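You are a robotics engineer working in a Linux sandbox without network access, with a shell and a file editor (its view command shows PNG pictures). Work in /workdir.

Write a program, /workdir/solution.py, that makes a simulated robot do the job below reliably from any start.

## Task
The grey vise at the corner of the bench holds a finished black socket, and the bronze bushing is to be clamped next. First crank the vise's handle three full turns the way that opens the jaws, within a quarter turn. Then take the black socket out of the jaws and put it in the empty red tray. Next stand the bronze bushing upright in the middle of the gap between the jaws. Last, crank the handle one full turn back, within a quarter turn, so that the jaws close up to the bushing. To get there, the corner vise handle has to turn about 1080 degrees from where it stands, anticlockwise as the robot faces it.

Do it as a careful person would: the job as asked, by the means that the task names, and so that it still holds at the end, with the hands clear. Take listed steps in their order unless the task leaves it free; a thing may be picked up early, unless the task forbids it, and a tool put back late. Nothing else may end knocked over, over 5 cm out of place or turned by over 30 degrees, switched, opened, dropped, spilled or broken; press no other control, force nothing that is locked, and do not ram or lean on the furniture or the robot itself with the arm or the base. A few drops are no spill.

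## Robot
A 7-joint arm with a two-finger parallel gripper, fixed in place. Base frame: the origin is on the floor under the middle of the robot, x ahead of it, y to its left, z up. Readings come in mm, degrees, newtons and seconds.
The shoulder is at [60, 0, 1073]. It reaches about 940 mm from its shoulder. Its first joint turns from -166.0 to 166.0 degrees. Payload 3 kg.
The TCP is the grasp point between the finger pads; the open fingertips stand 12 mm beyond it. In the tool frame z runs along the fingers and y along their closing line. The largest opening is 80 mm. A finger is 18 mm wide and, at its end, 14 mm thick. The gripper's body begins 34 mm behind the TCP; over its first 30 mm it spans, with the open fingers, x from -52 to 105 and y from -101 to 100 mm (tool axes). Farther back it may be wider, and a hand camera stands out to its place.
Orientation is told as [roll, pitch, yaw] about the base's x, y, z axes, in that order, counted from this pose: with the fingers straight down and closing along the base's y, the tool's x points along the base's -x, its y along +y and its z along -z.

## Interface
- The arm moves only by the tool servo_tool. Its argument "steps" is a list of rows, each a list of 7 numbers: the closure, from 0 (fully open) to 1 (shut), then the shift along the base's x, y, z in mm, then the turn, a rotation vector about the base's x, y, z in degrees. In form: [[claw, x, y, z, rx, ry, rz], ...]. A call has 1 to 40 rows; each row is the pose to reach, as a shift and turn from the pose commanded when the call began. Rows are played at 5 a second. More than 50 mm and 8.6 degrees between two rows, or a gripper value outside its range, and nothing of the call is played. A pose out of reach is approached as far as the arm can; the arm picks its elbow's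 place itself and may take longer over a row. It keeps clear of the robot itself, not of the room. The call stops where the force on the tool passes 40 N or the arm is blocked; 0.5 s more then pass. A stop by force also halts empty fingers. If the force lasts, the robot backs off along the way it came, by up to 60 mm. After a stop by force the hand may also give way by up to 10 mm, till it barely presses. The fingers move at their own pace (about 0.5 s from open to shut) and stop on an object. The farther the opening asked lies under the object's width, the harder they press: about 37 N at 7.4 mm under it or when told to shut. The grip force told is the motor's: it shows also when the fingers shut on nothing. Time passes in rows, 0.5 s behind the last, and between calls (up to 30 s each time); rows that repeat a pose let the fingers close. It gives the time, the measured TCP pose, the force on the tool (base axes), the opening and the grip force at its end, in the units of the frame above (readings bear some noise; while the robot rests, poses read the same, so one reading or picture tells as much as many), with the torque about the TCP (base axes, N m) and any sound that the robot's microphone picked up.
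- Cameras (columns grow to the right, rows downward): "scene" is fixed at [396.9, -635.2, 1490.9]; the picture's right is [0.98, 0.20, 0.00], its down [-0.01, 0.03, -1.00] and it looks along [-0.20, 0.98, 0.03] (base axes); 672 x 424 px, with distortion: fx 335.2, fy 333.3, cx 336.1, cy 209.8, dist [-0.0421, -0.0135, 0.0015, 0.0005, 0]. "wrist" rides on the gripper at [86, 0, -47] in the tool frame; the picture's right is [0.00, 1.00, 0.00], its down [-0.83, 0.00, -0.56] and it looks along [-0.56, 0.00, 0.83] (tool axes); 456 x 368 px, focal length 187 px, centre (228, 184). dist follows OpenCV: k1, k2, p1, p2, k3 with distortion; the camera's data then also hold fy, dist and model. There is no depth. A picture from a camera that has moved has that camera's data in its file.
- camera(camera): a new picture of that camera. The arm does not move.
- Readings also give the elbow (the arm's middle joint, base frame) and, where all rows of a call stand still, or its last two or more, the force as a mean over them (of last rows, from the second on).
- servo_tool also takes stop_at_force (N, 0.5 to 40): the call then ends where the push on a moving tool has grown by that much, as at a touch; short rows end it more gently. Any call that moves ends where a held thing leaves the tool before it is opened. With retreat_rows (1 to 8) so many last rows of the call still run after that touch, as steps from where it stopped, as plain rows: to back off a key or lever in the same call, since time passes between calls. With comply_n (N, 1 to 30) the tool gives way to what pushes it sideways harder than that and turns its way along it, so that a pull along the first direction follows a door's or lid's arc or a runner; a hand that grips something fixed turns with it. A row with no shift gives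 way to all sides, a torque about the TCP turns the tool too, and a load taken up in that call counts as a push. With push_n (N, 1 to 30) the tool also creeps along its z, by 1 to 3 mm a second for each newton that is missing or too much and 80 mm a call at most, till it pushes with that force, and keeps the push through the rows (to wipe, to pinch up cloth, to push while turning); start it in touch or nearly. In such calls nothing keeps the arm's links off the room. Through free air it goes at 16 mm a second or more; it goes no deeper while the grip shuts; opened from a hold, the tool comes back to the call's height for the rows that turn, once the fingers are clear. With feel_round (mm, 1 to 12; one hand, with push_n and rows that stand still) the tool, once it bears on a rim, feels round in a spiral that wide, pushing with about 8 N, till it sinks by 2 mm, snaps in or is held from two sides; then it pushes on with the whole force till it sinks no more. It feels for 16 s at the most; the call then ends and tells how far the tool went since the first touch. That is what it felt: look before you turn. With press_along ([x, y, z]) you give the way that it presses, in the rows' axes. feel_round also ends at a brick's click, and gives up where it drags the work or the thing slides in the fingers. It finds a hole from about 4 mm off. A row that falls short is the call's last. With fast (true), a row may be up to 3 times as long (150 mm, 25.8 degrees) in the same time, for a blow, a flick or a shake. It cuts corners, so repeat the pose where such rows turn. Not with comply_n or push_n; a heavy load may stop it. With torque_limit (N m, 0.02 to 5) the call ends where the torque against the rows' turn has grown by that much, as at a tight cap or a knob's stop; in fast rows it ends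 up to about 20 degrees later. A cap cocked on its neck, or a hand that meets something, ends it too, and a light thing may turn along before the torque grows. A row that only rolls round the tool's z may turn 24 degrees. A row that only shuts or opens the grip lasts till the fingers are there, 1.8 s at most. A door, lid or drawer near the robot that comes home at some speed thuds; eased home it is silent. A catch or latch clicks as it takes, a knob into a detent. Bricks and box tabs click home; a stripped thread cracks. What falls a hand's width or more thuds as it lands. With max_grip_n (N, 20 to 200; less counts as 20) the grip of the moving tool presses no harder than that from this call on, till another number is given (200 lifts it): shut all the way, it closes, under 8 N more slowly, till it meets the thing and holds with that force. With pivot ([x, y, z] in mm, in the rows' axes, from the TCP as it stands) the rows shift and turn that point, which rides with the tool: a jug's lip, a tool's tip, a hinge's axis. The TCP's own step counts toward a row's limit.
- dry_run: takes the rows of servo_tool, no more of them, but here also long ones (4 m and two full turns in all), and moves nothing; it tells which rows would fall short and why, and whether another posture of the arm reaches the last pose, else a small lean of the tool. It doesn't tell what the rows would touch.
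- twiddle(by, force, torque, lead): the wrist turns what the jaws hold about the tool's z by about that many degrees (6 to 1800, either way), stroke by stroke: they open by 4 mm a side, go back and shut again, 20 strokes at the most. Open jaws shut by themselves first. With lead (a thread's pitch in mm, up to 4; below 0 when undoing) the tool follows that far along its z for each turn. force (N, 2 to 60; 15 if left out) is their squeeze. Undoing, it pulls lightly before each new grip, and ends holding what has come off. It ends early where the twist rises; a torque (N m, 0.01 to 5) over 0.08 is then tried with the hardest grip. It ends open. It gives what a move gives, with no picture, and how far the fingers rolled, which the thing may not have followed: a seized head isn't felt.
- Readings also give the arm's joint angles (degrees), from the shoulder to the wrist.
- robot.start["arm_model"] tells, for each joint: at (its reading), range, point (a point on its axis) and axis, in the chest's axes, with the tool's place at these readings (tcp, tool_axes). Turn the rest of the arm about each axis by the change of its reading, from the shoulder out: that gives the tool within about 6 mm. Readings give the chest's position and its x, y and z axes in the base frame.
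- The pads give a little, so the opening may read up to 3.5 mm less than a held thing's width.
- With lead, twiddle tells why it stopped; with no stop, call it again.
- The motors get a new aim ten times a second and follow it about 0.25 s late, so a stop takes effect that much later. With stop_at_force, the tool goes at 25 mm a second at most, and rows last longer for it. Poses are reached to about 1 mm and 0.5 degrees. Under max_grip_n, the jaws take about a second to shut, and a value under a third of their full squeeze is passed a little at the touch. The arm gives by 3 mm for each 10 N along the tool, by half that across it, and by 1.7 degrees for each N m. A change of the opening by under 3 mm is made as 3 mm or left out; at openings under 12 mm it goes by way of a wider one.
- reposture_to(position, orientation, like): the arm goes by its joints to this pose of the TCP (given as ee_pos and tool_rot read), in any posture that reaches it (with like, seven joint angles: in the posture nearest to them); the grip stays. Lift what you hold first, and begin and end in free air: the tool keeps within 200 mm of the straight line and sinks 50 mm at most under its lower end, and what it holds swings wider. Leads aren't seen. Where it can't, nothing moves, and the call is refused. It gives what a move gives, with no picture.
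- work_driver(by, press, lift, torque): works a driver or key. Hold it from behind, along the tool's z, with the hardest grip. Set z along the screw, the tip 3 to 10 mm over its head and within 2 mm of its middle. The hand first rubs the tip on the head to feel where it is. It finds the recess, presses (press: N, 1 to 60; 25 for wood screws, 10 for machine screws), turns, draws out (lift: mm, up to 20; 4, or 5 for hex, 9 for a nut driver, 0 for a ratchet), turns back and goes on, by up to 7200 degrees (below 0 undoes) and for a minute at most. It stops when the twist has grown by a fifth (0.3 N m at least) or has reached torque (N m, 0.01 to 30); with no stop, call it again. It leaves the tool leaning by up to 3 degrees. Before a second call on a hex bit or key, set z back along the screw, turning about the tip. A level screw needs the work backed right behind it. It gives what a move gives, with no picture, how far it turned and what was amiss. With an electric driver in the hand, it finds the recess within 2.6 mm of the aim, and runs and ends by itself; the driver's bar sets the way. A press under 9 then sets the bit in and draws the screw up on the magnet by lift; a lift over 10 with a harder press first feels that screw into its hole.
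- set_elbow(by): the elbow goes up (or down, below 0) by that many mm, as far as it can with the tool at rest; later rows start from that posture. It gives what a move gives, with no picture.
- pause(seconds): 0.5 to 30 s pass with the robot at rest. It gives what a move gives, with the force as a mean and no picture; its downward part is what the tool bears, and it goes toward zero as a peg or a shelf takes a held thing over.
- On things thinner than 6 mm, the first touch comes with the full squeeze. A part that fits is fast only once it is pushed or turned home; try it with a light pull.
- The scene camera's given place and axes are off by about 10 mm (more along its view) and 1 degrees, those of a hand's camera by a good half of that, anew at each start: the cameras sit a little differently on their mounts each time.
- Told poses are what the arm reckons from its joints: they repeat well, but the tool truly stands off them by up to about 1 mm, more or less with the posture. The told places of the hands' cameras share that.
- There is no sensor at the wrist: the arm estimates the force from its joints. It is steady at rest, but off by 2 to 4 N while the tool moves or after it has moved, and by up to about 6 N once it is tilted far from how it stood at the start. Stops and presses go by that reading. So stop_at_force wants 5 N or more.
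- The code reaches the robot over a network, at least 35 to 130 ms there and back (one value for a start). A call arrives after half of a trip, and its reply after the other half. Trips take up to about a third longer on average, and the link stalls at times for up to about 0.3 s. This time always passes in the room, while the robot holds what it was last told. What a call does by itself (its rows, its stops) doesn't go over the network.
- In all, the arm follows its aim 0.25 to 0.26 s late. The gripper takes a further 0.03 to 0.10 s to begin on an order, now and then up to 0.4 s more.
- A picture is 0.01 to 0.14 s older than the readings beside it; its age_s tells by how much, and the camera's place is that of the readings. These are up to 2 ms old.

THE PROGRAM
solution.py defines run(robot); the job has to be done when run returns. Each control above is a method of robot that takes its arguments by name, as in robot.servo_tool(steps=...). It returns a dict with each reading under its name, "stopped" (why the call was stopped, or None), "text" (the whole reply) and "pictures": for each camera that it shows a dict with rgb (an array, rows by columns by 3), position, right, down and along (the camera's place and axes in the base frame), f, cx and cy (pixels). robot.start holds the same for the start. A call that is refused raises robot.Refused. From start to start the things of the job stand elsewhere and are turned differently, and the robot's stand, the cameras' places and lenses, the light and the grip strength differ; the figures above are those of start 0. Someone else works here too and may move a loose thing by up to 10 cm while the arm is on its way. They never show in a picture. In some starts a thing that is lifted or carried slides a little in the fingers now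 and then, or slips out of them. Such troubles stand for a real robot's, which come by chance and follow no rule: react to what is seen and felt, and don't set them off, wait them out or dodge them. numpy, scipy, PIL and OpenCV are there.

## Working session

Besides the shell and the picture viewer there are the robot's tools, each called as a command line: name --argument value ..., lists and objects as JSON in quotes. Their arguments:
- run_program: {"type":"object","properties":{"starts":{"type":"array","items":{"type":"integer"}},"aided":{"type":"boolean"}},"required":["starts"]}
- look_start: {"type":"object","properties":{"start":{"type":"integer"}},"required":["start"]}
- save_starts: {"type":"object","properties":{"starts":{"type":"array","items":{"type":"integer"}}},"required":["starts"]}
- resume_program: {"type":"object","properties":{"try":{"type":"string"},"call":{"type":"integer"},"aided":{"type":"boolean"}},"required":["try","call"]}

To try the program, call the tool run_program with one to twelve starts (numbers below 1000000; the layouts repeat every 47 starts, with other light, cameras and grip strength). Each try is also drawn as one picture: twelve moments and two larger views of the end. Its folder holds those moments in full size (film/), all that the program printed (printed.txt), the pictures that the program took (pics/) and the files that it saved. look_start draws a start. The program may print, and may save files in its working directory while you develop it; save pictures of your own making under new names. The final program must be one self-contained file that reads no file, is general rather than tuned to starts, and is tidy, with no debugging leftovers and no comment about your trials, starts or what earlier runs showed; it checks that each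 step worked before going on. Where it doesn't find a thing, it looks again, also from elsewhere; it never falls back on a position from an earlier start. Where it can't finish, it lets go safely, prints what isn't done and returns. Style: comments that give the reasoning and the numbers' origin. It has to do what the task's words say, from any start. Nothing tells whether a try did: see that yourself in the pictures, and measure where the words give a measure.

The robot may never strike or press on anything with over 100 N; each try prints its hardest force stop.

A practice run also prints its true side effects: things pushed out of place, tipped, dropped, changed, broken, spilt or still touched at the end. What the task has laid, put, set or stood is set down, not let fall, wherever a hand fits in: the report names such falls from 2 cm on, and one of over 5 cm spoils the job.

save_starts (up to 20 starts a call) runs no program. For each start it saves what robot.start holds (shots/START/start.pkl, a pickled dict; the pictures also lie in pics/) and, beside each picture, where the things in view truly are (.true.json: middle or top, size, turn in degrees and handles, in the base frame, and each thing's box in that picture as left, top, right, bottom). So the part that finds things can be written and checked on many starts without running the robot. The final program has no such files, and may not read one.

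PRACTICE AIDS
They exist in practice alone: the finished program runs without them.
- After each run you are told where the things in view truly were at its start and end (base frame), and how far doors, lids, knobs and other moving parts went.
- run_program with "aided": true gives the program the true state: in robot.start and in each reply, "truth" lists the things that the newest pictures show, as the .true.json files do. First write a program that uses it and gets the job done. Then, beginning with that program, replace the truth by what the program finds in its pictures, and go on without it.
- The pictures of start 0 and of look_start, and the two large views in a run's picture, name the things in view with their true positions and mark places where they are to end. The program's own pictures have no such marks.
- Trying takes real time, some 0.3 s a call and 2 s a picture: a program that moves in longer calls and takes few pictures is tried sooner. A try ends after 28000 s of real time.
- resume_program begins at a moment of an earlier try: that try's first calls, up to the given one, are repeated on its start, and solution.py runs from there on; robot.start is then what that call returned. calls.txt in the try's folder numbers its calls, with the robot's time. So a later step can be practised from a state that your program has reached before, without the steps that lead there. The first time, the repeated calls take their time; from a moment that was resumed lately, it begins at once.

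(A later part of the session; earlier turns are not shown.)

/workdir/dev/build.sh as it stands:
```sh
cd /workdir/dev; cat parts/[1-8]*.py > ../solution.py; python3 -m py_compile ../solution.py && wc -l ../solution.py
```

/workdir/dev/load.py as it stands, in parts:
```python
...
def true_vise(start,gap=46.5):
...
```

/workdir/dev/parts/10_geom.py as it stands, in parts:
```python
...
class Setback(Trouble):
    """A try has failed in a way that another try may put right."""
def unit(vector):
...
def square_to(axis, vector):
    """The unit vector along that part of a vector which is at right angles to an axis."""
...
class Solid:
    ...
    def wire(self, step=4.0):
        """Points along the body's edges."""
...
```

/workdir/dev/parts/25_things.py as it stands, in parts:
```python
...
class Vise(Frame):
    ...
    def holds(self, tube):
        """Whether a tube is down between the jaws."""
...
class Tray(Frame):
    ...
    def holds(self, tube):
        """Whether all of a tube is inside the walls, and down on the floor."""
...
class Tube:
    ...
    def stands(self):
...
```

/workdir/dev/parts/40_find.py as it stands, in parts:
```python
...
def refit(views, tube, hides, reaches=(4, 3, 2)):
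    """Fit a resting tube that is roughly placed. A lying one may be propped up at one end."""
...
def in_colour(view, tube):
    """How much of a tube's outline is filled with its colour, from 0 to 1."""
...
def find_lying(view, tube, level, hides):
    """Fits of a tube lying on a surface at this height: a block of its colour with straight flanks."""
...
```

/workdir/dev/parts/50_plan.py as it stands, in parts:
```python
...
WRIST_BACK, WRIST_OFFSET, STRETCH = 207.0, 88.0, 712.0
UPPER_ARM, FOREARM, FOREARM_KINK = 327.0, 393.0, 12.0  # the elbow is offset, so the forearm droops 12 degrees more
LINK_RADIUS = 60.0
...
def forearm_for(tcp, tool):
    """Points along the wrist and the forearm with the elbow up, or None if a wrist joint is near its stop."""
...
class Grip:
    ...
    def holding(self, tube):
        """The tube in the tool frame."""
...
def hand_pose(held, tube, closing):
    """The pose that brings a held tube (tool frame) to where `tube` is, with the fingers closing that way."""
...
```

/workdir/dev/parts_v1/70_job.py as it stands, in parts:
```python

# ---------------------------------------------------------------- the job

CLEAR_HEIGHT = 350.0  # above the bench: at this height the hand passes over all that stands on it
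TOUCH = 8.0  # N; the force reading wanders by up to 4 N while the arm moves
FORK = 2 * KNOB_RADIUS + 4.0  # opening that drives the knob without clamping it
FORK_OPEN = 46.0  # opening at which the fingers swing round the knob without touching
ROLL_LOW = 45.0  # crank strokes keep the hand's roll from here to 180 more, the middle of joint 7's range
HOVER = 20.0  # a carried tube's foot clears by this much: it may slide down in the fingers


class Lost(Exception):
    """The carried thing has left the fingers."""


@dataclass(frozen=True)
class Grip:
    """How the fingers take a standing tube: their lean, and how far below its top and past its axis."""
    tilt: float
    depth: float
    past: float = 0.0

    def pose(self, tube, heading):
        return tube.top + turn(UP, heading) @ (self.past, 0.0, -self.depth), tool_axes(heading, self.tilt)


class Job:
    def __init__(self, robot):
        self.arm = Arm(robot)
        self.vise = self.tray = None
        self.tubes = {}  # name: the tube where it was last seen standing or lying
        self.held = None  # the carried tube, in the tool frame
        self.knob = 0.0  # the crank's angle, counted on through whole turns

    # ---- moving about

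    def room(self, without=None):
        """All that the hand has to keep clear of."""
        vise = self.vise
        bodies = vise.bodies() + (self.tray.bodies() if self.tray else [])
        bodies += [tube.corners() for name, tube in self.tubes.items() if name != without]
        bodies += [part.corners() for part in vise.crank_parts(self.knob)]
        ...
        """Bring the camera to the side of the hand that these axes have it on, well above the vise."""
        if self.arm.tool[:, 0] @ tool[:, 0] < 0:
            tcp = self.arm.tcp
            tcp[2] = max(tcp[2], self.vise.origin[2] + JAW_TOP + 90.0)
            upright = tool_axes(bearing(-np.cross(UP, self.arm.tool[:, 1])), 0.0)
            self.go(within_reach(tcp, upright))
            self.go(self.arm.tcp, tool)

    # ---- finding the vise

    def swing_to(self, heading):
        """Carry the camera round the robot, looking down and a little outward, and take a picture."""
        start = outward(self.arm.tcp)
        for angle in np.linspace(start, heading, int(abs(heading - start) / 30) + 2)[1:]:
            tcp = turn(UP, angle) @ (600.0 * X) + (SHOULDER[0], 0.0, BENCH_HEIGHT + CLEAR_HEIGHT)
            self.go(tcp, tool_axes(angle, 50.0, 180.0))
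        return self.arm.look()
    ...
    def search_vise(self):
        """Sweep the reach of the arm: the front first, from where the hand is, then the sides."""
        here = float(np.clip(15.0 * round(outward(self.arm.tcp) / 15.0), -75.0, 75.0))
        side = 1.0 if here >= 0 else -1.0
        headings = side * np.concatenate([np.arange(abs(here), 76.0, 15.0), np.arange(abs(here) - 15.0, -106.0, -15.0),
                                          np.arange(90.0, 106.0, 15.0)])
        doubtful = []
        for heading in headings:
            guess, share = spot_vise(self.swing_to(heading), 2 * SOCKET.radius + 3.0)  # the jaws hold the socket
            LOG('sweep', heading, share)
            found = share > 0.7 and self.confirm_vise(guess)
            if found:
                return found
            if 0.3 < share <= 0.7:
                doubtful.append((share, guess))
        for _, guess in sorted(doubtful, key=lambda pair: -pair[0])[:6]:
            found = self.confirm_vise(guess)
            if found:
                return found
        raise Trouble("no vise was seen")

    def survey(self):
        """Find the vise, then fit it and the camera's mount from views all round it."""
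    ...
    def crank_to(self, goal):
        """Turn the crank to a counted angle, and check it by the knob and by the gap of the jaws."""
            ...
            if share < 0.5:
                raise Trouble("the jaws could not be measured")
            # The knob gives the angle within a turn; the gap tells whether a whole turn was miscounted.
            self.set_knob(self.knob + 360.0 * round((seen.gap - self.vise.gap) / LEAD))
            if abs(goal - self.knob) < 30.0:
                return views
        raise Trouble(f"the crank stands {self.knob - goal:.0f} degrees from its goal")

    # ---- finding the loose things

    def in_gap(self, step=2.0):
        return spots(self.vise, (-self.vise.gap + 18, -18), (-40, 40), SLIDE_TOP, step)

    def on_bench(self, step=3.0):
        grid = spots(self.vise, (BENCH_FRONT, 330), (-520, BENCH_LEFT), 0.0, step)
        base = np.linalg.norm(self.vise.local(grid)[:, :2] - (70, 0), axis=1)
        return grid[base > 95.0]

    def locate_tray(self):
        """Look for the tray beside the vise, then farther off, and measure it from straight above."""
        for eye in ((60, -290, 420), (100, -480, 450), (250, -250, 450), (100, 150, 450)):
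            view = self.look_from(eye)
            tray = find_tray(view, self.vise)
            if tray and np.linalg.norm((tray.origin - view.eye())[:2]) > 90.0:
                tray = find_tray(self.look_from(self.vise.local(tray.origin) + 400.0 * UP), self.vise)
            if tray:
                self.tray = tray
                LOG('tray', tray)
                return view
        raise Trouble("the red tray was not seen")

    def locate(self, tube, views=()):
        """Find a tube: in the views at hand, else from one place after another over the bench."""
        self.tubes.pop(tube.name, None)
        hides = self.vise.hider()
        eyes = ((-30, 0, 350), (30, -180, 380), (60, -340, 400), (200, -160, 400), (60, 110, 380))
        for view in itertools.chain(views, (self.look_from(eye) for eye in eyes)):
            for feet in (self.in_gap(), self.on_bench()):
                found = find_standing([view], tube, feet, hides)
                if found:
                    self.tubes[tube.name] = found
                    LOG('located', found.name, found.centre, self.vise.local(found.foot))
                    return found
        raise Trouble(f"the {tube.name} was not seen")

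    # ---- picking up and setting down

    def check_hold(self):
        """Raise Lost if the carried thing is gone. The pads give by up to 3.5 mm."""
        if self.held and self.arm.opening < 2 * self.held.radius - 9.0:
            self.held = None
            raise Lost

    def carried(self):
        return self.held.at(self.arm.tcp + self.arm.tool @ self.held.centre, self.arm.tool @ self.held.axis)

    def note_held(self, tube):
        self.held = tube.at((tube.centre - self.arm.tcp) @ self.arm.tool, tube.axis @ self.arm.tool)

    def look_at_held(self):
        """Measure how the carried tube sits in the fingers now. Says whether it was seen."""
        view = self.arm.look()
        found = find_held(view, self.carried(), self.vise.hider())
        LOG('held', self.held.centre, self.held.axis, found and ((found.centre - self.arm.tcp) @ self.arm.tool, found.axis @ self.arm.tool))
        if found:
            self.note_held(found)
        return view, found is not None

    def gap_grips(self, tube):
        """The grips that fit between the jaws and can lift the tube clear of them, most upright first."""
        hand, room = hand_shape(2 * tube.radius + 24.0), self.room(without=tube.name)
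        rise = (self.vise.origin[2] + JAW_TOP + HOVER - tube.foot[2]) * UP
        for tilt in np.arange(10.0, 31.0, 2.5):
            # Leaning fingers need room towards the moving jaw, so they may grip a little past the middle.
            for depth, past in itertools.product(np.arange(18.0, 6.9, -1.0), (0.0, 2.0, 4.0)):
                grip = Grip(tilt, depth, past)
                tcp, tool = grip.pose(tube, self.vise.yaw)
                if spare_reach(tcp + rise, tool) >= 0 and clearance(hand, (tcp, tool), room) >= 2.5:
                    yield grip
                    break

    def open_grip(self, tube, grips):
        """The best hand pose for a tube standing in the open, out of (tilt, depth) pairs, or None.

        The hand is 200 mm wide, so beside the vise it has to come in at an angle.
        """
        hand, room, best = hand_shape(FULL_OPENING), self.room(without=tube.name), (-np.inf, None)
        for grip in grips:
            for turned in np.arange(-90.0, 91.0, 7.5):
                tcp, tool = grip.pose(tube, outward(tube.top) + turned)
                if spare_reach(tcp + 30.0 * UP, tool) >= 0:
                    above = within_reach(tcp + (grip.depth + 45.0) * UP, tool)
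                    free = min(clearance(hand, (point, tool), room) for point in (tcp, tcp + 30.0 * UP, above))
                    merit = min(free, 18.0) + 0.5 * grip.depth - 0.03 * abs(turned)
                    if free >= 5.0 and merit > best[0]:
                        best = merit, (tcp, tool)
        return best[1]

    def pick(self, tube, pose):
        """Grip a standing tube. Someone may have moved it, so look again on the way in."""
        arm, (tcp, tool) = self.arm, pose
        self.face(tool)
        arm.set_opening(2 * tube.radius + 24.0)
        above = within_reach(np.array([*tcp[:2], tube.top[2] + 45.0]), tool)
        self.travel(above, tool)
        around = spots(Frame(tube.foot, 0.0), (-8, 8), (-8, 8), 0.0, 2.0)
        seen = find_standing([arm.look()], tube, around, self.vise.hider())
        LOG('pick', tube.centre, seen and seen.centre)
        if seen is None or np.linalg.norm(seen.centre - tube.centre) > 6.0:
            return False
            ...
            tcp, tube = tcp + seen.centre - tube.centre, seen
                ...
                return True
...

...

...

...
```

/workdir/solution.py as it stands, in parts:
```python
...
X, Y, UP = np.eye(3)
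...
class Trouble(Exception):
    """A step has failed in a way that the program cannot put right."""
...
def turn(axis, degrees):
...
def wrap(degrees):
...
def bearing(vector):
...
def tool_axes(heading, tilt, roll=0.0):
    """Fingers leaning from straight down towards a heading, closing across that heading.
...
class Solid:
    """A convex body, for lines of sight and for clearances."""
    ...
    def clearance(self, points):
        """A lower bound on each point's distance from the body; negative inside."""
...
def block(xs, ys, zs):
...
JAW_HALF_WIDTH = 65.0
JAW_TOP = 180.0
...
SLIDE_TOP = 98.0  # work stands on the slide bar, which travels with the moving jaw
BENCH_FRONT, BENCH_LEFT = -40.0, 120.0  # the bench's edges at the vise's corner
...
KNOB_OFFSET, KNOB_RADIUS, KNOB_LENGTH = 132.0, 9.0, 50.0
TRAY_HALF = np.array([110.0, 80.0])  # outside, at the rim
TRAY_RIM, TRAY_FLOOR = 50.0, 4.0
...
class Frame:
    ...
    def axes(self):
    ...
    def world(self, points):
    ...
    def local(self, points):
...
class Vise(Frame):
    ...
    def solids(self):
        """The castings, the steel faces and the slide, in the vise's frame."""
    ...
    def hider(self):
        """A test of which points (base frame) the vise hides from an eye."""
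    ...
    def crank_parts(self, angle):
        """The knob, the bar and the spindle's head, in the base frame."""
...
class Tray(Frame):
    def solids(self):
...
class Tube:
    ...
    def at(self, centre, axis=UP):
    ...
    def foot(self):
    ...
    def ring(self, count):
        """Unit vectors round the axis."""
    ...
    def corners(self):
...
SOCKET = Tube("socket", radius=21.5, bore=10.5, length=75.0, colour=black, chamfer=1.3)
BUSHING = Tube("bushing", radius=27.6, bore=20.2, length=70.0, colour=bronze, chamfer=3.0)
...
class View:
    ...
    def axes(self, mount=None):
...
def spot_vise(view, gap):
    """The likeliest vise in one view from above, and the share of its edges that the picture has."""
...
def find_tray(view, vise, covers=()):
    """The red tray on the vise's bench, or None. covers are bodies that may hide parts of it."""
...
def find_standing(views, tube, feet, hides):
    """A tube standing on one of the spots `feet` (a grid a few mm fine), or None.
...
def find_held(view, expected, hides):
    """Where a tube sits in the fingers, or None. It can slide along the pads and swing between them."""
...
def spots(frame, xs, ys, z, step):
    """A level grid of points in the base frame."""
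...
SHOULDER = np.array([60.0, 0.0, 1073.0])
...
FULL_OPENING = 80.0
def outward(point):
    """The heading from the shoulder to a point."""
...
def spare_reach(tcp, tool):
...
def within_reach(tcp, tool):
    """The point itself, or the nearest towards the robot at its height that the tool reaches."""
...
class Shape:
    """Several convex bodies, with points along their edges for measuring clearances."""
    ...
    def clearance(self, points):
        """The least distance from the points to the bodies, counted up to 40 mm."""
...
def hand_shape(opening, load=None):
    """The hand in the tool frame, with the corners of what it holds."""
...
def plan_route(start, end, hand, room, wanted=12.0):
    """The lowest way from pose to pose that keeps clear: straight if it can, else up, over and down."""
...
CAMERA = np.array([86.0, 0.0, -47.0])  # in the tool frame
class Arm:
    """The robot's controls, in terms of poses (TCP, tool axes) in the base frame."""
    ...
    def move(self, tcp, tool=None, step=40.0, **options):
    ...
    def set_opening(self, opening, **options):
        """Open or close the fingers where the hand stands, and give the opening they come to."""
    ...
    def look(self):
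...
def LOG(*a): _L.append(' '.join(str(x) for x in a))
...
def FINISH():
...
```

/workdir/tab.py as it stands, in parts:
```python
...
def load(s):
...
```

```bash
cd /workdir/dev; python3 - <<'EOF'
s=open('parts/70_job.py').read()
a=s.index('    # ---- finding the vise'); b=s.index('    # ---- finding the loose things')
middle=s[a:b]
head='''

# ---------------------------------------------------------------- the job

CLEAR_HEIGHT = 350.0  # above the bench: at this height the hand passes over all that stands on it
TOUCH = 8.0  # N; the force reading wanders by up to 4 N while the arm moves
FORK = 2 * KNOB_RADIUS + 4.0  # opening that drives the knob without clamping it
FORK_OPEN = 46.0  # opening at which the fingers swing round the knob without touching
ROLL_LOW = 45.0  # crank strokes keep the hand's roll from here to 180 more, the middle of joint 7's range
HOVER = 20.0  # a carried tube's foot clears by this much: it may slide down in the fingers
SPREAD = 24.0  # the fingers open this much wider than a tube
SURE = 0.62  # share of a tube's edges that a picture must show; look-alikes reach about a half

# Grips for a tube in the open. A leaning hand reaches farther, up to 45 degrees. A lying tube is
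# taken near one end, and the more nearly across it the fingers come, the more they lean once it stands.
STANDING_GRIPS = [Grip(tilt, 16.0) for tilt in (15.0, 25.0, 35.0, 42.0, -20.0, -35.0)]
LYING_GRIPS = [Grip(sign * tilt, 15.0) for tilt in (40.0, 50.0, 60.0, 70.0) for sign in (1, -1)]


class Job:
    def __init__(self, robot):
        self.arm = Arm(robot)
        self.vise = self.tray = None
        self.tubes = {}  # name: the tube where it was last seen standing or lying
        self.held = None  # the carried tube, in the tool frame
        self.knob = 0.0  # the crank's angle, counted on through whole turns

    # ---- moving about

    def room(self, without=None):
        """All that the hand has to keep clear of; the bench top comes last."""
        vise = self.vise
        bodies = vise.bodies() + (self.tray.bodies() if self.tray else [])
        bodies += [tube.corners() for name, tube in self.tubes.items() if name != without]
        bodies += [part.corners() for part in vise.crank_parts(self.knob)]
        bodies.append(vise.world(block((BENCH_FRONT, 500), (-700, BENCH_LEFT), (-20, 0)).corners))
        return Shape([Solid(corners) for corners in bodies])

    def go(self, tcp, tool=None, step=40.0):
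        """A straight move that has to arrive."""
        for _ in range(2):
            arrived = self.arm.move(tcp, tool, step)
            self.check_hold()
            if arrived:
                return
            if self.arm.reading["stopped"]:
                break
        raise Setback(f"the hand did not get where it was sent ({self.arm.reading['stopped'] or 'out of reach'})")

    def travel(self, tcp, tool):
        """Go to a pose round what stands in the way; slower with something in the fingers."""
        hand = hand_shape(self.arm.opening, None if self.held is None else self.held.corners())
        for pose in plan_route(self.arm.pose, (tcp, tool), self.arm.joint_7, hand, self.room()):
            self.go(*pose, step=40.0 if self.held is None else 22.0)

    def look_from(self, eye, heading=0.0, tilt=35.0, roll=180.0):
        """A picture from a place in the vise's frame; by default the camera looks straight down."""
        tool = tool_axes(self.vise.yaw + heading, tilt, roll)
        self.travel(within_reach(self.vise.world(eye) - tool @ CAMERA, tool), tool)
        return self.arm.look()

'''
tail='''    # ---- finding the loose things

    def locate_tray(self):
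        """Look for the tray beside the vise, then farther off, and measure it from above."""
        for eye in ((60, -290, 420), (100, -480, 450), (250, -250, 450), (100, 150, 450)):
            view = self.look_from(eye)
            tray = find_tray(view, self.vise)
            if tray and np.linalg.norm((tray.origin - view.eye())[:2]) > 130.0:
                view = self.look_from(self.vise.local(tray.origin) + 400.0 * UP)
                tray = find_tray(view, self.vise)
            if tray:
                self.tray = tray
                LOG('tray', tray)
                return view
        raise Trouble("the red tray was not seen")

    def on_bench(self, points):
        """Which points are over the bench top, clear of the vise's base, and anywhere near within reach."""
        x, y, _ = self.vise.local(points).T
        near = np.linalg.norm((points - SHOULDER)[..., :2], axis=-1) < 1020.0
        return (x > BENCH_FRONT) & (y < BENCH_LEFT) & (np.hypot(x - 70.0, y) > 80.0) & near

    def spot_standing(self, tube, view):
        """The tube where a view shows it standing: in the gap, on a jaw, on the bench or in the tray."""
        vise, hides = self.vise, self.vise.hider()
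        bench = spots(vise, (BENCH_FRONT, 330), (-560, BENCH_LEFT), 0.0, 3.0)
        x, y = TRAY_HALF - 5.0
        in_tray = (np.abs(self.tray.local(bench)[:, :2]) < (x, y)).all(axis=1)
        bench[in_tray] += TRAY_FLOOR * UP
        places = (spots(vise, (-vise.gap + 18, -18), (-40, 40), SLIDE_TOP, 2.0), bench[self.on_bench(bench)],
                  spots(vise, (-vise.gap - 46, 49), (-JAW_HALF_WIDTH, JAW_HALF_WIDTH), JAW_TOP, 3.0))
        fits = [fit for feet in places for fit in find_standing(view, tube, feet, hides)]
        found, share = max(fits, key=lambda fit: fit[1], default=(None, 0.0))
        LOG('standing', tube.name, share, found and vise.local(found.foot))
        return found if share > SURE else None

    def spot_lying(self, tube, view):
        """The tube where a view shows it lying. Clutter can look the same, so two more views must agree."""
        vise, hides = self.vise, self.vise.hider()
        fits = [fit for fit in find_lying(view, tube, vise.origin[2], hides) if self.on_bench(fit[0].centre)]
        fits += [fit for level in (SLIDE_TOP, JAW_TOP) for fit in find_lying(view, tube, vise.origin[2] + level, hides)
                 if np.all(np.abs(vise.local(fit[0].centre)[:2] - (-vise.gap / 2, 0)) < (80, JAW_HALF_WIDTH))]
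        for found, share in sorted(fits, key=lambda fit: -fit[1])[:2]:
            LOG('lying?', tube.name, share, vise.local(found.centre), found.axis)
            if share > SURE:
                x, y, z = vise.local(found.centre)
                views = [self.look_from((x + dx, y + dy, max(z + 200.0, 300.0))) for dx, dy in ((-60, 60), (-60, -60))]
                found, share = refit(views, found, hides, (8, 5, 3, 2))
                LOG('lying', share, [in_colour(v, found) for v in views], vise.local(found.centre), found.axis)
                if share > SURE and min(in_colour(seen, found) for seen in views) > 0.45:
                    return found
        return None

    def locate(self, tube, views=()):
        """Find a tube: in the views at hand or where it was last, else from one place after another."""
        last = self.tubes.get(tube.name)
        eyes = [(-30, 0, 350), (30, -180, 380), (60, -340, 400), (200, -160, 400), (60, 110, 380)]
        if last:
            eyes.insert(0, (*self.vise.local(last.centre)[:2], 340))
        searched, found = [], None
        for view in itertools.chain(views, (self.look_from(eye) for eye in eyes)):
            searched.append(view)
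            found = self.spot_standing(tube, view)
            if found:
                break
        for view in searched:
            found = found or self.spot_lying(tube, view)
        if found is None:
            raise Trouble(f"the {tube.name} was not seen")
        self.tubes[tube.name] = found
        LOG('located', found.name, found.centre, self.vise.local(found.foot))
        return found

    # ---- choosing grips

    def rise(self, tube):
        """How far a resting tube has to go straight up to be clear of what is round it."""
        lowest = self.vise.local(tube.corners())[:, 2].min()
        if self.vise.holds(tube):
            return JAW_TOP + HOVER - lowest
        return TRAY_RIM + HOVER if self.tray.holds(tube) else 30.0

    def gap_grips(self, tube):
        """For each lean, the deepest grip that fits between the jaws and can lift the tube clear of them."""
        room = self.room(without=tube.name)
        for tilt in np.arange(10.0, 31.0, 2.5):
            # Leaning fingers need room towards the moving jaw, so they may grip a little past the middle.
            for depth, past in itertools.product(np.arange(18.0, 6.9, -1.0), (0.0, 2.0, 4.0)):
                if self.pose_at(Grip(tilt, depth, past).holding(tube), tube, room, 2.5):
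                    yield Grip(tilt, depth, past)
                    break

    def pose_at(self, held, tube, room, margin):
        """The best pose for taking or leaving a tube there with that hold, or None if none clears by margin.

        Between the jaws the fingers must close along the gap. In the open the hand can come from
        any side; it is 200 mm wide, so beside the vise it has to come in at an angle.
        """
        hand, rise = hand_shape(min(FULL_OPENING, 2 * tube.radius + SPREAD)), self.rise(tube)
        closings = [self.vise.axes[:, 1]] if self.vise.holds(tube) and tube.stands else tube.ring(48)
        ends = [tube] if tube.stands else [tube, tube.at(tube.centre, -tube.axis)]
        best = (-np.inf, None)
        for end, closing in itertools.product(ends, closings):
            tcp, tool = hand_pose(held, end, closing)
            if tool[2, 2] > -0.25 or spare_reach(tcp + rise * UP, tool) < 0:
                continue
            links = forearm_for(tcp, tool)
            if links is None or room.clearance(links, LINK_RADIUS) < LINK_RADIUS:
                continue
            free = min(clearance(hand, (tcp + lift * UP, tool), room) for lift in (0.0, 30.0, 60.0))
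            merit = min(free, 18.0) + 5.0 * tool[:, 2] @ turn(UP, outward(tcp)) @ X  # leaning outward spares the wrist
            if free >= margin and merit > best[0]:
                best = merit, (tcp, tool)
        return best[1]

    def seats(self, tube):
        """Where the task wants a tube, best first."""
        if tube.name == BUSHING.name:
            return [tube.at(self.vise.world((-self.vise.gap / 2, 0.0, SLIDE_TOP + tube.length / 2)))]
        x, y = 15.0 * np.floor((TRAY_HALF - tube.radius - 12.0) / 15.0)  # the wall is 5 mm thick
        feet = spots(self.tray, (-x, x), (-y, y), TRAY_FLOOR, 15.0)
        feet = feet[np.argsort(np.linalg.norm(feet - self.tray.origin, axis=1))]
        return [tube.at(foot + tube.length / 2 * UP) for foot in feet]

    def stopovers(self, tube):
        """Places on the bare bench beside the vise to stand a tube for a new grip, nearest first."""
        others = Shape(self.room(without=tube.name).solids[:-1])
        feet = spots(self.vise, (BENCH_FRONT + 50.0, 90.0), (-300.0, -140.0), 0.0, 20.0)
        feet = feet[np.argsort(np.linalg.norm(feet - SHOULDER, axis=1))]
        places = [tube.at(foot + tube.length / 2 * UP) for foot in feet]
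        return [place for place in places if others.clearance(place.corners()) > 10.0 and not self.tray.holds(place)]

    def first_seat(self, held, seats, margin):
        """The first of the seats that a held tube can be put on, and the hand's pose there; or None."""
        room = self.room(without=held.name)
        for seat in seats:
            pose = self.pose_at(held, seat, room, margin)
            if pose:
                return seat, pose
        return None

    def choose_grip(self, tube, seats, grips):
        """The hold and the pose for picking a tube up so that it can go on one of the seats, or None."""
        room, best = self.room(without=tube.name), (-np.inf, None)
        for grip in grips:
            held = grip.holding(tube)
            pose = self.pose_at(held, tube, room, 2.5 if self.vise.holds(tube) else 5.0)
            place = pose and self.first_seat(held, seats, 2.5)
            if place:
                # A deep, upright grip holds best; a millimetre of depth is worth ten off the best seat.
                merit = grip.depth - 0.1 * np.linalg.norm(place[0].centre - seats[0].centre) - 0.05 * abs(grip.tilt)
                best = max(best, (merit, (held, pose)), key=lambda pair: pair[0])
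        return best[1]

    def plan_pick(self, tube):
        """A grip that takes the tube right to its seat, else one that takes it to a stopover."""
        seats = self.seats(tube)
        if not tube.stands:
            grips = direct = LYING_GRIPS
        elif self.vise.holds(tube):
            grips = direct = list(self.gap_grips(tube))
        else:
            grips = STANDING_GRIPS
            direct = list(self.gap_grips(seats[0])) if self.vise.holds(seats[0]) else grips
        plan = self.choose_grip(tube, seats, direct) or self.choose_grip(tube, self.stopovers(tube), grips)
        if plan is None:
            raise Trouble(f"there is no way to grip the {tube.name} where it is")
        return plan

    # ---- picking up and setting down

    def carried(self):
        return self.held.at(self.arm.tcp + self.arm.tool @ self.held.centre, self.arm.tool @ self.held.axis)

    def note_held(self, tube):
        self.held = tube.at((tube.centre - self.arm.tcp) @ self.arm.tool, tube.axis @ self.arm.tool)

    def check_hold(self):
        """Notice if the carried tube is gone: the fingers then shut, well past the 3.5 mm that the pads give."""
        if self.held is None:
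            return
        if self.arm.reading["stopped"] and "force" not in self.arm.reading["stopped"]:
            self.arm.set_opening(0.0)
        if self.arm.opening < 2 * self.held.radius - 9.0:
            tube = self.carried()
            self.held, self.tubes[tube.name] = None, tube.at((*tube.centre[:2], self.vise.origin[2] + tube.length / 2))
            raise Setback(f"the {tube.name} slipped out of the fingers")

    def look_at_held(self):
        """See whether the carried tube has slid in the fingers. Under 3 mm is the error of the picture."""
        view, before = self.arm.look(), self.carried()
        found = find_held(view, before, self.vise.hider())
        LOG('held', self.held.centre, self.held.axis, found and ((found.centre - self.arm.tcp) @ self.arm.tool, found.axis @ self.arm.tool))
        if found and max(np.linalg.norm(found.top - before.top), np.linalg.norm(found.foot - before.foot)) > 3.0:
            self.note_held(found)
        return view

    def back_off(self):
        """Straight up till the fingers are free of the work, then on as far as the arm reaches."""
        tcp, tool = self.arm.pose
        self.go(within_reach(tcp + 30.0 * UP, tool), tool, step=15.0)
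        self.go(within_reach(tcp + 70.0 * UP, tool), tool)

    def pick(self, tube):
        """Grip a tube and lift it clear. Someone may move it meanwhile, so look again on the way in."""
        arm, (held, (tcp, tool)) = self.arm, self.plan_pick(tube)
        LOG('plan', held.centre, held.axis, tcp, tool[:, 2], tool[:, 1])
        summit = tube.corners()[:, 2].max()
        arm.set_opening(2 * tube.radius + SPREAD)
        self.travel(within_reach(np.array([*tcp[:2], summit + 45.0]), tool), tool)
        seen, share = refit([arm.look()], tube, self.vise.hider(), (6, 4, 3, 2))
        LOG('pick', tube.centre, seen.centre, share)
        shift = seen.centre - tube.centre
        if share < 0.45 or np.linalg.norm(shift) > 6.0:
            raise Setback(f"the {tube.name} is no longer where it was")
        if np.linalg.norm(shift) > 3.0:  # less is within the error of this slanting view
            tcp = tcp + shift
        self.go(within_reach(np.array([*tcp[:2], summit + 20.0]), tool), tool)
        if not arm.move(tcp, tool, step=3.0, stop_at_force=TOUCH + 2):
            raise Setback(f"the fingers met something on their way round the {tube.name}")
        if abs(arm.set_opening(0.0, max_grip_n=200) - 2 * tube.radius) > 4.0:
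            raise Setback(f"the fingers did not close on the {tube.name}")
        self.held = held
        del self.tubes[tube.name]
        self.go(tcp + self.rise(tube) * UP, tool, step=12.0)

    def set_down(self, tcp, tool):
        """Lower the carried tube till its seat takes it, and let go there.

        It may have slid down unseen, so a touch up to 15 mm early counts as the seat. A higher
        one is a jaw or the tray's rim.
        """
        arm = self.arm
        if arm.move(tcp + 6.0 * UP, tool, step=5.0, stop_at_force=TOUCH + 2):
            arm.move(tcp - 12.0 * UP, tool, step=1.2, stop_at_force=TOUCH)
        self.check_hold()
        LOG('set down', arm.tcp - tcp, arm.reading['stopped'], arm.reading['force'])
        if arm.tcp[2] - tcp[2] > 15.0 or not arm.reading["stopped"]:
            self.go(within_reach(tcp + self.rise(self.tubes.get("seat", self.carried())) * UP, tool), tool, step=12.0)
            raise Setback(f"the {self.held.name} did not come to rest on its seat")
        tube, self.held = self.carried(), None
        self.tubes[tube.name] = tube
        arm.set_opening(2 * tube.radius + SPREAD)
        self.back_off()

    def tray_moved(self, view):
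        """Whether a picture taken past the carried tube, good to about 10 mm, has the tray elsewhere."""
        tray = find_tray(view, self.vise, [self.carried().corners()])
        LOG('tray again', self.tray, tray)
        if tray is None or np.linalg.norm(tray.origin - self.tray.origin) < 20.0:
            return False
        self.tray = tray
        return True

    def deliver(self, straight):
        """Take the carried tube to its seat, or to a stopover if it is held badly for that or `straight` is off."""
        def destination():
            place = straight and self.first_seat(self.held, self.seats(self.held), 0.5)
            place = place or self.first_seat(self.held, self.stopovers(self.held), 4.0)
            if not place:
                raise Trouble(f"there is no place to put the {self.held.name}")
            return place

        self.look_at_held()
        seat, (tcp, tool) = destination()
        for _ in range(4):
            for_tray = self.tray.holds(seat)
            back = turn(UP, outward(tcp)) @ (-50.0, 0.0, 60.0)  # from there the camera has the tray's near wall in view
            self.travel(within_reach(tcp + self.rise(seat) * UP + for_tray * back, tool), tool)
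            view, meant = self.look_at_held(), seat
            moved = for_tray and self.tray_moved(view)
            seat, (tcp, tool) = destination()
            if not moved and np.linalg.norm(seat.centre - meant.centre) < 40.0:
                break
        LOG('deliver', self.vise.local(seat.foot), tcp, tool[:, 2], tool[:, 1])
        self.travel(tcp + self.rise(seat) * UP, tool)
        self.set_down(tcp, tool, self.rise(seat))

    def in_place(self, tube):
        """Whether a tube is where the task wants it. Across the gap the jaws leave it no room to be off."""
        if tube.name == SOCKET.name:
            return self.tray.holds(tube)
        return self.vise.holds(tube) and tube.stands and abs(self.vise.local(tube.centre)[1]) < 8.0

    def bring(self, tube, views):
        """Get a tube to its place, trying afresh from what is seen after each setback."""
        refusals = 0
        for _ in range(10):
            try:
                if self.held is None:
                    found, views, refusals = self.locate(tube, views), [], 0
                    if self.in_place(found):
                        return
                    self.pick(found)
                refusals += 1
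                self.deliver(straight=refusals <= 2)  # after two tries a new grip is the better bet
            except Setback as setback:
                print(f"Trying again: {setback}.")
                if self.held is None:
                    self.arm.set_opening(2 * tube.radius + SPREAD)
                    self.back_off()
            if self.held is None:
                self.arm.set_opening(FULL_OPENING)
                views = [self.locate_tray()] if tube.name == SOCKET.name else []
        raise Trouble(f"the {tube.name} could not be brought to its place")

    # ---- the steps

    def open_jaws(self):
        self.survey()
        self.views = self.crank_to(self.knob + 3 * 360.0)

    def unload_socket(self):
        view = self.locate_tray()
        bushing = self.spot_standing(BUSHING, view) or self.spot_standing(BUSHING, self.views[-1])
        if bushing:  # so that the hand keeps clear of it
            self.tubes[BUSHING.name] = bushing
        self.bring(SOCKET, self.views)

    def load_bushing(self):
        self.bring(BUSHING, [])

    def close_jaws(self):
        self.views = self.crank_to(self.knob - 360.0)
        for tube, views in ((BUSHING, self.views), (SOCKET, [self.locate_tray()])):
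            if not self.in_place(self.locate(tube, views)):
                raise Trouble(f"the {tube.name} has not stayed in its place")

    def stand_clear(self):
        """Put down whatever is in the fingers, open them and take the hand away from the work."""
        arm = self.arm
        if self.held:
            try:
                self.deliver(straight=False)
            except Trouble:
                if self.held:  # no stopover is to be had: lower it where it is, till something bears it
                    arm.move(arm.tcp - (self.carried().foot[2] - self.vise.origin[2]) * UP, step=4.0, stop_at_force=TOUCH)
                    self.held = None
        arm.set_opening(FULL_OPENING)
        level = arm.tool[2, 2] > -0.2  # a level hand is at the crank and leaves it backwards
        arm.move(within_reach(arm.tcp + 60.0 * (-arm.tool[:, 2] if level else UP), arm.tool), step=15.0)
        if self.vise and not level:
            self.look_from((-150.0, -100.0, CLEAR_HEIGHT + 100.0))


def run(robot):
    job = Job(robot)
    steps = [("crank the jaws three turns open", job.open_jaws), ("put the socket in the tray", job.unload_socket),
             ("stand the bushing between the jaws", job.load_bushing), ("crank one turn back", job.close_jaws)]
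    try:
        while steps:
            steps[0][1]()
            steps.pop(0)
        print("Done: the socket is in the tray and the jaws have closed up to the bushing.")
    except (Trouble, robot.Refused) as trouble:
        print(f"Stopped: {trouble}. Not done: {'; '.join(words for words, _ in steps)}.")
    finally:
        try:
            job.stand_clear()
        except (Trouble, robot.Refused) as trouble:
            print(f"The hand could not be taken right away: {trouble}.")
        FINISH()
'''
tail=tail.replace('''def set_down(self, tcp, tool):''','''def set_down(self, tcp, tool, rise):''').replace('''within_reach(tcp + self.rise(self.tubes.get("seat", self.carried())) * UP, tool), tool''','''tcp + rise * UP, tool''')
head=head.replace('''        self.knob = 0.0  # the crank''','''        self.views = []  # pictures of the jaws, taken after the last cranking
        self.knob = 0.0  # the crank''')
middle=middle.replace('''            guess, share = spot_vise(self.swing_to(heading), 2 * SOCKET.radius + 3.0)''','''            guess, share = spot_vise(self.swing_to(heading), 2 * SOCKET.radius + 3.0)''')
open('parts/70_job.py','w').write(head+middle+tail)
EOF
bash build.sh; python3 -m pyflakes ../solution.py 2>/dev/null | head
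cat > t5.py <<'EOF'
from load import *
import json
class R: start={}
def truth(s):
    T={}
    for f in glob.glob(f'/workdir/shots/{s}/pics/*.true.json'):
        for t in json.load(open(f))['things']: T[t['name']]=t
    return T
def setup(s):
    T=truth(s); j=Job(R); j.vise=true_vise(s,64.5); t=T['scrap tray']
    j.tray=Tray(np.array([*t['top'][:2],900.]),t['yaw']+90)
    j.tubes={'bushing':BUSHING.at(T['bronze bushing']['centre']),'socket':SOCKET.at(np.array(T['impact socket']['centre'])-18*j.vise.axes[:,0])}
    return j
def desc(j,held,pose): 
    z=pose[1][:,2]; return f"tilt{np.degrees(np.arcsin(-held.axis[0])):.0f} d{(held.centre@held.axis)+held.length/2:.0f} head{wrap(bearing(z)-j.vise.yaw):.0f}"
if __name__=='__main__':
  for s in [int(a) for a in sys.argv[1:]]:
    try: j=setup(s)
    except KeyError as e: print(s,'no',e); continue
    out=f'{s}:'
    for name in ('socket','bushing'):
        t0=time.time(); t=j.tubes[name]
        try:
            held,pose=j.plan_pick(t); pl=j.first_seat(held,j.seats(t),.5)
            out+=f' {name} {desc(j,held,pose)} -> '+(f'{np.linalg.norm(pl[0].centre-j.seats(t)[0].centre):.0f} {desc(j,held,pl[1])}' if pl else 'STOPOVER')+f' {time.time()-t0:.1f}s |'
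            if pl: j.tubes[name]=pl[0]
        except Trouble as e: out+=f' {name} {e}'
    print(out)
EOF
python3 t5.py 0 1 2 7 8 10 11 16 32 34 44
```

```text
1536 ../solution.py
0: socket tilt15 d18 head0 -> 30 tilt15 d18 head8 3.3s | bushing tilt12 d18 head60 -> 0 tilt12 d18 head0 2.5s |
1: socket tilt15 d18 head0 -> 30 tilt15 d18 head-8 3.2s | bushing tilt10 d18 head68 -> 0 tilt10 d18 head0 2.7s |
2: socket tilt20 d17 head0 -> 0 tilt20 d17 head0 2.7s | bushing tilt12 d18 head45 -> 0 tilt12 d18 head0 2.3s |
7: socket tilt18 d18 head0 -> 30 tilt18 d18 head8 3.3s | bushing tilt20 d18 head52 -> 0 tilt20 d18 head0 2.2s |
8: socket tilt22 d15 head0 -> 15 tilt22 d15 head-8 2.8s | bushing tilt25 d16 head38 -> 0 tilt25 d16 head0 2.1s |
10: socket tilt18 d18 head0 -> 0 tilt18 d18 head-8 2.8s | bushing tilt10 d18 head68 -> 0 tilt10 d18 head0 3.1s |
11: socket tilt18 d18 head0 -> 15 tilt18 d18 head-8 2.7s | bushing tilt12 d18 head75 -> 0 tilt12 d18 head0 2.9s |
16: socket tilt22 d15 head0 -> 60 tilt22 d15 head0 3.9s | bushing tilt25 d16 head52 -> 0 tilt25 d16 head0 2.2s |
32: socket tilt20 d18 head0 -> 47 tilt20 d18 head0 4.7s | bushing tilt12 d18 head30 -> 0 tilt12 d18 head0 2.2s |
34: socket tilt22 d15 head0 -> 60 tilt22 d15 head8 4.0s | bushing tilt25 d16 head45 -> 0 tilt25 d16 head0 2.2s |
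44: socket tilt18 d18 head0 -> 75 tilt18 d18 head0 4.6s | bushing tilt20 d18 head45 -> 0 tilt20 d18 head0 2.3s |
```

```bash
cd /workdir/dev; cat > t7.py <<'EOF'
from t5 import *
from multiprocessing import Pool
def chain(j,name):
    out=''
    for hop in range(3):
        t=j.tubes[name]
        try: held,pose=j.plan_pick(t)
        except Trouble as e: return out+' NOGRIP'
        pl=j.first_seat(held,j.seats(t),.5)
        if pl: return out+f' [{desc(j,held,pose)}] ok'
        pl=j.first_seat(held,j.stopovers(t),4)
        if not pl: return out+' NOPLACE'
        out+=f' [{desc(j,held,pose)}]>{j.vise.local(pl[0].foot)[:2].round()}'; j.tubes[name]=pl[0]
    return out+' LOOP'
def job(a):
    kind,seed=a; rng=np.random.default_rng(seed); s=int(rng.choice([0,1,2,7,8,10,11,16,32,44,4,9])); t0=time.time()
    while True:
        j=setup(s); d=turn(UP,rng.uniform(0,360))@X*rng.uniform(50,100); b=j.tubes['bushing']
        if kind=='tray':
            j.tray=Tray(j.tray.origin+d,j.tray.yaw); c=j.vise.local(np.vstack(j.tray.bodies()))
            w=Shape([Solid(x) for x in j.tray.bodies()]).wire
            if c[:,0].min()>-45 and Shape([Solid(x) for x in j.vise.bodies()+[b.corners()]]).clearance(w)>5: break
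        else:
            name='socket' if kind=='lsock' else 'bushing'; T=SOCKET if name=='socket' else BUSHING
            if name=='bushing': j.tubes['socket']=SOCKET.at(j.tray.world((0,0,41.5)))
            c=b.centre+d
            t=T.at(c) if kind=='bush' else T.at((*c[:2],900+T.radius),turn(UP,rng.uniform(0,360))@X)
            j.tubes[name]=t
            if j.vise.local(t.centre)[0]>-10 and Shape(j.room(without=name).solids[:-1]).clearance(Solid(t.corners()).wire())>4 and not j.tray.holds(t): break
    name='socket' if kind in('tray','lsock') else 'bushing'; c=j.tray.origin if kind=='tray' else j.tubes[name].centre
    info=f'{kind} s{s} {j.vise.local(c)[:2].round()} r{np.linalg.norm((c-SHOULDER)[:2]):.0f}'+(f' ax{wrap(2*(bearing(j.tubes[name].axis)-j.vise.yaw))/2:.0f}' if kind[0]=='l' else '')
    return info+chain(j,name)+f' {time.time()-t0:.0f}s'
if __name__=='__main__':
    n=int(sys.argv[1])
    for o in Pool(2).map(job,[(k,i) for k in sys.argv[2:] for i in range(n)]): print(o)
EOF
OMP_NUM_THREADS=1 python3 t7.py 16 bush tray lbush
```

```text
bush s4 [  97. -196.] r869 [tilt25 d16 head22] ok 2s
bush s10 [  76. -162.] r830 [tilt15 d18 head45] ok 2s
bush s4 [ 102. -166.] r877 [tilt30 d10 head30] ok 1s
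bush s44 [ 106. -142.] r927 NOGRIP 2s
bush s32 [  81. -172.] r882 NOGRIP 2s
bush s32 [  78. -132.] r880 NOGRIP 1s
bush s10 [  52. -185.] r803 [tilt10 d18 head68] ok 3s
bush s9 [ 127. -161.] r896 NOGRIP 1s
bush s32 [  94. -152.] r895 NOGRIP 1s
bush s10 [  67. -169.] r819 [tilt12 d18 head52] ok 3s
bush s44 [  96. -149.] r917 NOGRIP 2s
bush s1 [  77. -128.] r847 [tilt-35 d16 head60]>[  10. -180.] [tilt10 d18 head82] ok 6s
bush s16 [ 104. -153.] r929 NOGRIP 2s
bush s4 [  65. -199.] r837 [tilt25 d16 head60] ok 2s
bush s1 [ 108. -153.] r877 NOGRIP 1s
bush s9 [ 111. -120.] r882 NOGRIP 1s
tray s4 [  73. -316.] r844 [tilt15 d18 head0] ok 3s
tray s10 [ 143. -318.] r900 [tilt18 d18 head0] ok 6s
tray s4 [ 119. -374.] r896 [tilt18 d18 head0] ok 6s
tray s44 [ 174. -282.] r995 [tilt18 d18 head0]>[  10. -220.] [tilt25 d16 head45]>[  10. -220.] [tilt25 d16 head45]>[  10. -220.] LOOP 20s
tray s32 [ 159. -261.] r965 [tilt10 d18 head0]>[  10. -220.] [tilt42 d16 head30] ok 13s
tray s32 [ 116. -371.] r939 [tilt22 d16 head0] ok 7s
tray s10 [ 127. -263.] r879 [tilt20 d17 head0] ok 4s
tray s9 [ 177. -288.] r952 [tilt28 d10 head0] ok 8s
tray s32 [ 155. -305.] r965 [tilt10 d18 head0]>[  10. -220.] [tilt15 d16 head-60]>[  10. -220.] [tilt15 d16 head-60]>[  10. -220.] LOOP 20s
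tray s10 [ 104. -385.] r870 [tilt18 d18 head0] ok 4s
tray s44 [ 168. -255.] r988 [tilt18 d18 head0]>[  10. -220.] [tilt42 d16 head45] ok 10s
tray s1 [ 140. -283.] r914 [tilt18 d18 head0] ok 7s
tray s16 [ 114. -353.] r938 [tilt25 d11 head0] ok 5s
tray s4 [  76. -316.] r847 [tilt15 d18 head0] ok 3s
tray s1 [ 171. -308.] r948 [tilt28 d10 head0] ok 8s
tray s9 [ 152. -325.] r932 [tilt22 d15 head0] ok 7s
lbush s4 [   6. -196.] r778 ax84 NOGRIP 1s
lbush s10 [  76. -162.] r830 ax-18 NOGRIP 1s
lbush s4 [  82. -176.] r855 ax12 NOGRIP 1s
lbush s44 [ 106. -142.] r927 ax-4 NOGRIP 1s
lbush s32 [ 123. -166.] r924 ax64 NOGRIP 1s
lbush s32 [  78. -132.] r880 ax-0 NOGRIP 1s
lbush s10 [ 103. -150.] r857 ax63 NOGRIP 2s
lbush s9 [ 127. -161.] r896 ax-54 NOGRIP 0s
lbush s32 [  94. -152.] r895 ax-76 NOGRIP 0s
lbush s10 [  67. -169.] r819 ax-23 NOGRIP 1s
lbush s44 [ 108. -150.] r929 ax5 NOGRIP 1s
lbush s1 [  82. -148.] r852 ax33 NOGRIP 1s
lbush s16 [ 104. -153.] r929 ax84 NOGRIP 0s
lbush s4 [ 117. -178.] r890 ax-4 NOGRIP 1s
lbush s1 [  86. -147.] r855 ax9 NOGRIP 2s
lbush s9 [  86. -153.] r855 ax5 NOGRIP 1s
```

```bash
cd /workdir/dev; cat > t8.py <<'EOF'
from t5 import *
from multiprocessing import Pool
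def bend(tcp,tool):
    fingers, flange = tool[:, 2], tcp - WRIST_BACK * tool[:, 2]; forearm = unit(flange - SHOULDER)
    for _ in range(3):
        wrist = flange - WRIST_OFFSET * square_to(fingers, forearm)
        span, left = np.linalg.norm(wrist - SHOULDER), unit(np.cross(UP, wrist - SHOULDER))
        droop = np.degrees(np.arccos(min(1.0, (FOREARM ** 2 + span ** 2 - UPPER_ARM ** 2) / (2 * FOREARM * span))))
        forearm = turn(left, droop + FOREARM_KINK) @ unit(wrist - SHOULDER)
    h=np.cross(forearm, fingers); q7=np.degrees(np.arctan2(np.cross(h, tool[:, 1]) @ fingers, h @ tool[:, 1]))
    return np.degrees(np.arcsin(np.linalg.norm(h))), np.degrees(np.arccos(unit(h)@left)), q7,np.vstack([np.linspace(flange, wrist, 4), np.linspace(wrist, wrist - 300.0 * forearm, 11)])
def job(a):
    s,x,y,ax=a; j=setup(s); j.tubes['socket']=SOCKET.at(j.tray.world((0,0,41.5)))
    t=BUSHING.at(j.vise.world((x,y,35))) if ax is None else BUSHING.at(j.vise.world((x,y,27.6)),turn(UP,ax+j.vise.yaw)@X)
    room=j.room(without='bushing'); hand=hand_shape(72); R=[]
    tilts=[k*t_ for t_ in (range(10,51,5) if ax is None else range(40,91,10)) for k in (1,-1)]
    for tilt in tilts:
      for depth,past in (((16,0),(10,0)) if ax is None else ((15,0),(15,-6),(10,-4))):
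        held=Grip(tilt,depth,past).holding(t)
        for end in ([t] if ax is None else [t,t.at(t.centre,-t.axis)]):
          for c in t.ring(48):
            tcp,tool=hand_pose(held,end,c)
            if tool[2,2]>-.25 or spare_reach(tcp+8*UP,tool)<0: continue
            b,q5,q7,links=bend(tcp,tool)
            if b<6 or q5>110: continue
            f=clearance(hand,(tcp,tool),room); f2=min(clearance(hand,(within_reach(tcp+l*UP,tool),tool),room) for l in (30,60))
            R.append((min(f,f2),f'{min(f,f2):.0f}: t{tilt} d{depth} p{past} h{wrap(bearing(tool[:,2])-j.vise.yaw):.0f} b{b:.0f} q5 {q5:.0f} q7 {q7:.0f} L{room.clearance(links,99):.0f} r{spare_reach(tcp+30*UP,tool):.0f}'))
    R.sort(key=lambda r:-r[0]); return f'{a} n{sum(r[0]>3 for r in R)} '+' | '.join(r[1] for r in R[:2])
if __name__=='__main__':
    C=[(44,106,-142,None),(32,81,-172,None),(32,78,-132,None),(9,127,-161,None),(32,94,-152,None),(44,96,-149,None),(1,108,-153,None),(9,111,-120,None),
       (4,6,-196,84),(10,76,-162,-18),(4,82,-176,12),(10,103,-150,63),(10,67,-169,-23),(1,82,-148,33),(0,25,-160,0),(0,25,-160,45),(0,25,-160,90),(0,25,-160,135),(1,25,-160,0),(1,25,-160,45),(1,25,-160,90),(1,25,-160,135)]
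    for o in Pool(2).map(job,C): print(o)
EOF
OMP_NUM_THREADS=1 python3 t8.py
```

```text
(44, 106, -142, None) n0 
(32, 81, -172, None) n2 4: t-40 d10 p0 h38 b43 q5 38 q7 117 L99 r8 | 3: t-45 d10 p0 h45 b48 q5 47 q7 105 L99 r5
(32, 78, -132, None) n6 9: t-50 d10 p0 h52 b51 q5 54 q7 96 L99 r5 | 6: t-50 d16 p0 h52 b51 q5 54 q7 95 L99 r5
(9, 127, -161, None) n11 8: t-40 d10 p0 h30 b39 q5 32 q7 129 L99 r3 | 6: t-45 d10 p0 h22 b26 q5 37 q7 129 L99 r18
(32, 94, -152, None) n8 6: t-45 d10 p0 h38 b41 q5 44 q7 114 L99 r4 | 5: t-50 d10 p0 h30 b29 q5 53 q7 110 L99 r20
(44, 96, -149, None) n0 -4: t50 d16 p0 h22 b23 q5 40 q7 -50 L99 r5 | -4: t50 d10 p0 h22 b23 q5 39 q7 -49 L99 r5
(1, 108, -153, None) n13 9: t-35 d10 p0 h37 b46 q5 30 q7 125 L99 r5 | 7: t-40 d10 p0 h37 b40 q5 38 q7 117 L99 r15
(9, 111, -120, None) n2 5: t-50 d16 p0 h52 b50 q5 54 q7 96 L99 r5 | 5: t-50 d10 p0 h52 b50 q5 54 q7 97 L99 r5
(4, 6, -196, 84) n55 22: t90 d15 p-6 h-67 b71 q5 0 q7 -78 L99 r11 | 20: t90 d10 p-4 h-67 b71 q5 0 q7 -77 L99 r10
(10, 76, -162, -18) n0 -2: t90 d15 p-6 h72 b68 q5 15 q7 -166 L99 r4 | -2: t-90 d15 p-6 h72 b68 q5 15 q7 14 L99 r4
(4, 82, -176, 12) n2 4: t70 d10 p-4 h-8 b41 q5 8 q7 178 L99 r35 | 4: t-70 d10 p-4 h-8 b41 q5 8 q7 -2 L99 r35
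(10, 103, -150, 63) n17 9: t-70 d15 p-6 h43 b55 q5 17 q7 -71 L99 r5 | 8: t80 d15 p-6 h7 b50 q5 2 q7 118 L99 r12
(10, 67, -169, -23) n0 -2: t-90 d15 p-6 h67 b63 q5 15 q7 18 L99 r17 | -2: t90 d15 p-6 h67 b63 q5 15 q7 -162 L99 r17
(1, 82, -148, 33) n2 6: t60 d15 p-6 h9 b21 q5 11 q7 135 L97 r65 | 4: t60 d10 p-4 h9 b20 q5 12 q7 134 L99 r69
(0, 25, -160, 0) n0 -3: t90 d15 p-6 h90 b68 q5 16 q7 178 L99 r18 | -3: t-90 d15 p-6 h90 b68 q5 16 q7 -2 L99 r18
(0, 25, -160, 45) n6 5: t80 d15 p-6 h-11 b39 q5 9 q7 147 L96 r70 | 5: t-80 d15 p-6 h-11 b39 q5 9 q7 -33 L96 r70
(0, 25, -160, 90) n58 17: t-80 d15 p-6 h90 b74 q5 10 q7 -89 L99 r-2 | 17: t80 d15 p-6 h90 b74 q5 10 q7 91 L99 r-2
(0, 25, -160, 135) n4 4: t-90 d15 p-6 h45 b49 q5 12 q7 45 L99 r49 | 4: t90 d15 p-6 h45 b49 q5 12 q7 -135 L99 r49
(1, 25, -160, 0) n0 -3: t-90 d15 p-6 h90 b69 q5 16 q7 -8 L99 r19 | -3: t90 d15 p-6 h90 b69 q5 16 q7 172 L99 r19
(1, 25, -160, 45) n6 6: t80 d15 p-6 h-11 b38 q5 6 q7 139 L96 r77 | 6: t-80 d15 p-6 h-11 b38 q5 6 q7 -41 L96 r77
(1, 25, -160, 90) n58 22: t90 d15 p-6 h-61 b75 q5 0 q7 -87 L75 r-1 | 22: t-90 d15 p-6 h61 b74 q5 0 q7 -90 L99 r-0
(1, 25, -160, 135) n4 4: t-90 d15 p-6 h45 b50 q5 14 q7 38 L99 r54 | 4: t90 d15 p-6 h45 b50 q5 14 q7 -142 L99 r54/workdir/dev/t8.py:11: RuntimeWarning: invalid value encountered in arccos
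  return np.degrees(np.arcsin(np.linalg.norm(h))), np.degrees(np.arccos(unit(h)@left)), q7,np.vstack([np.linspace(flange, wrist, 4), np.linspace(wrist, wrist - 300.0 * forearm, 11)])
/workdir/dev/t8.py:11: RuntimeWarning: invalid value encountered in arccos
  return np.degrees(np.arcsin(np.linalg.norm(h))), np.degrees(np.arccos(unit(h)@left)), q7,np.vstack([np.linspace(flange, wrist, 4), np.linspace(wrist, wrist - 300.0 * forearm, 11)])
```

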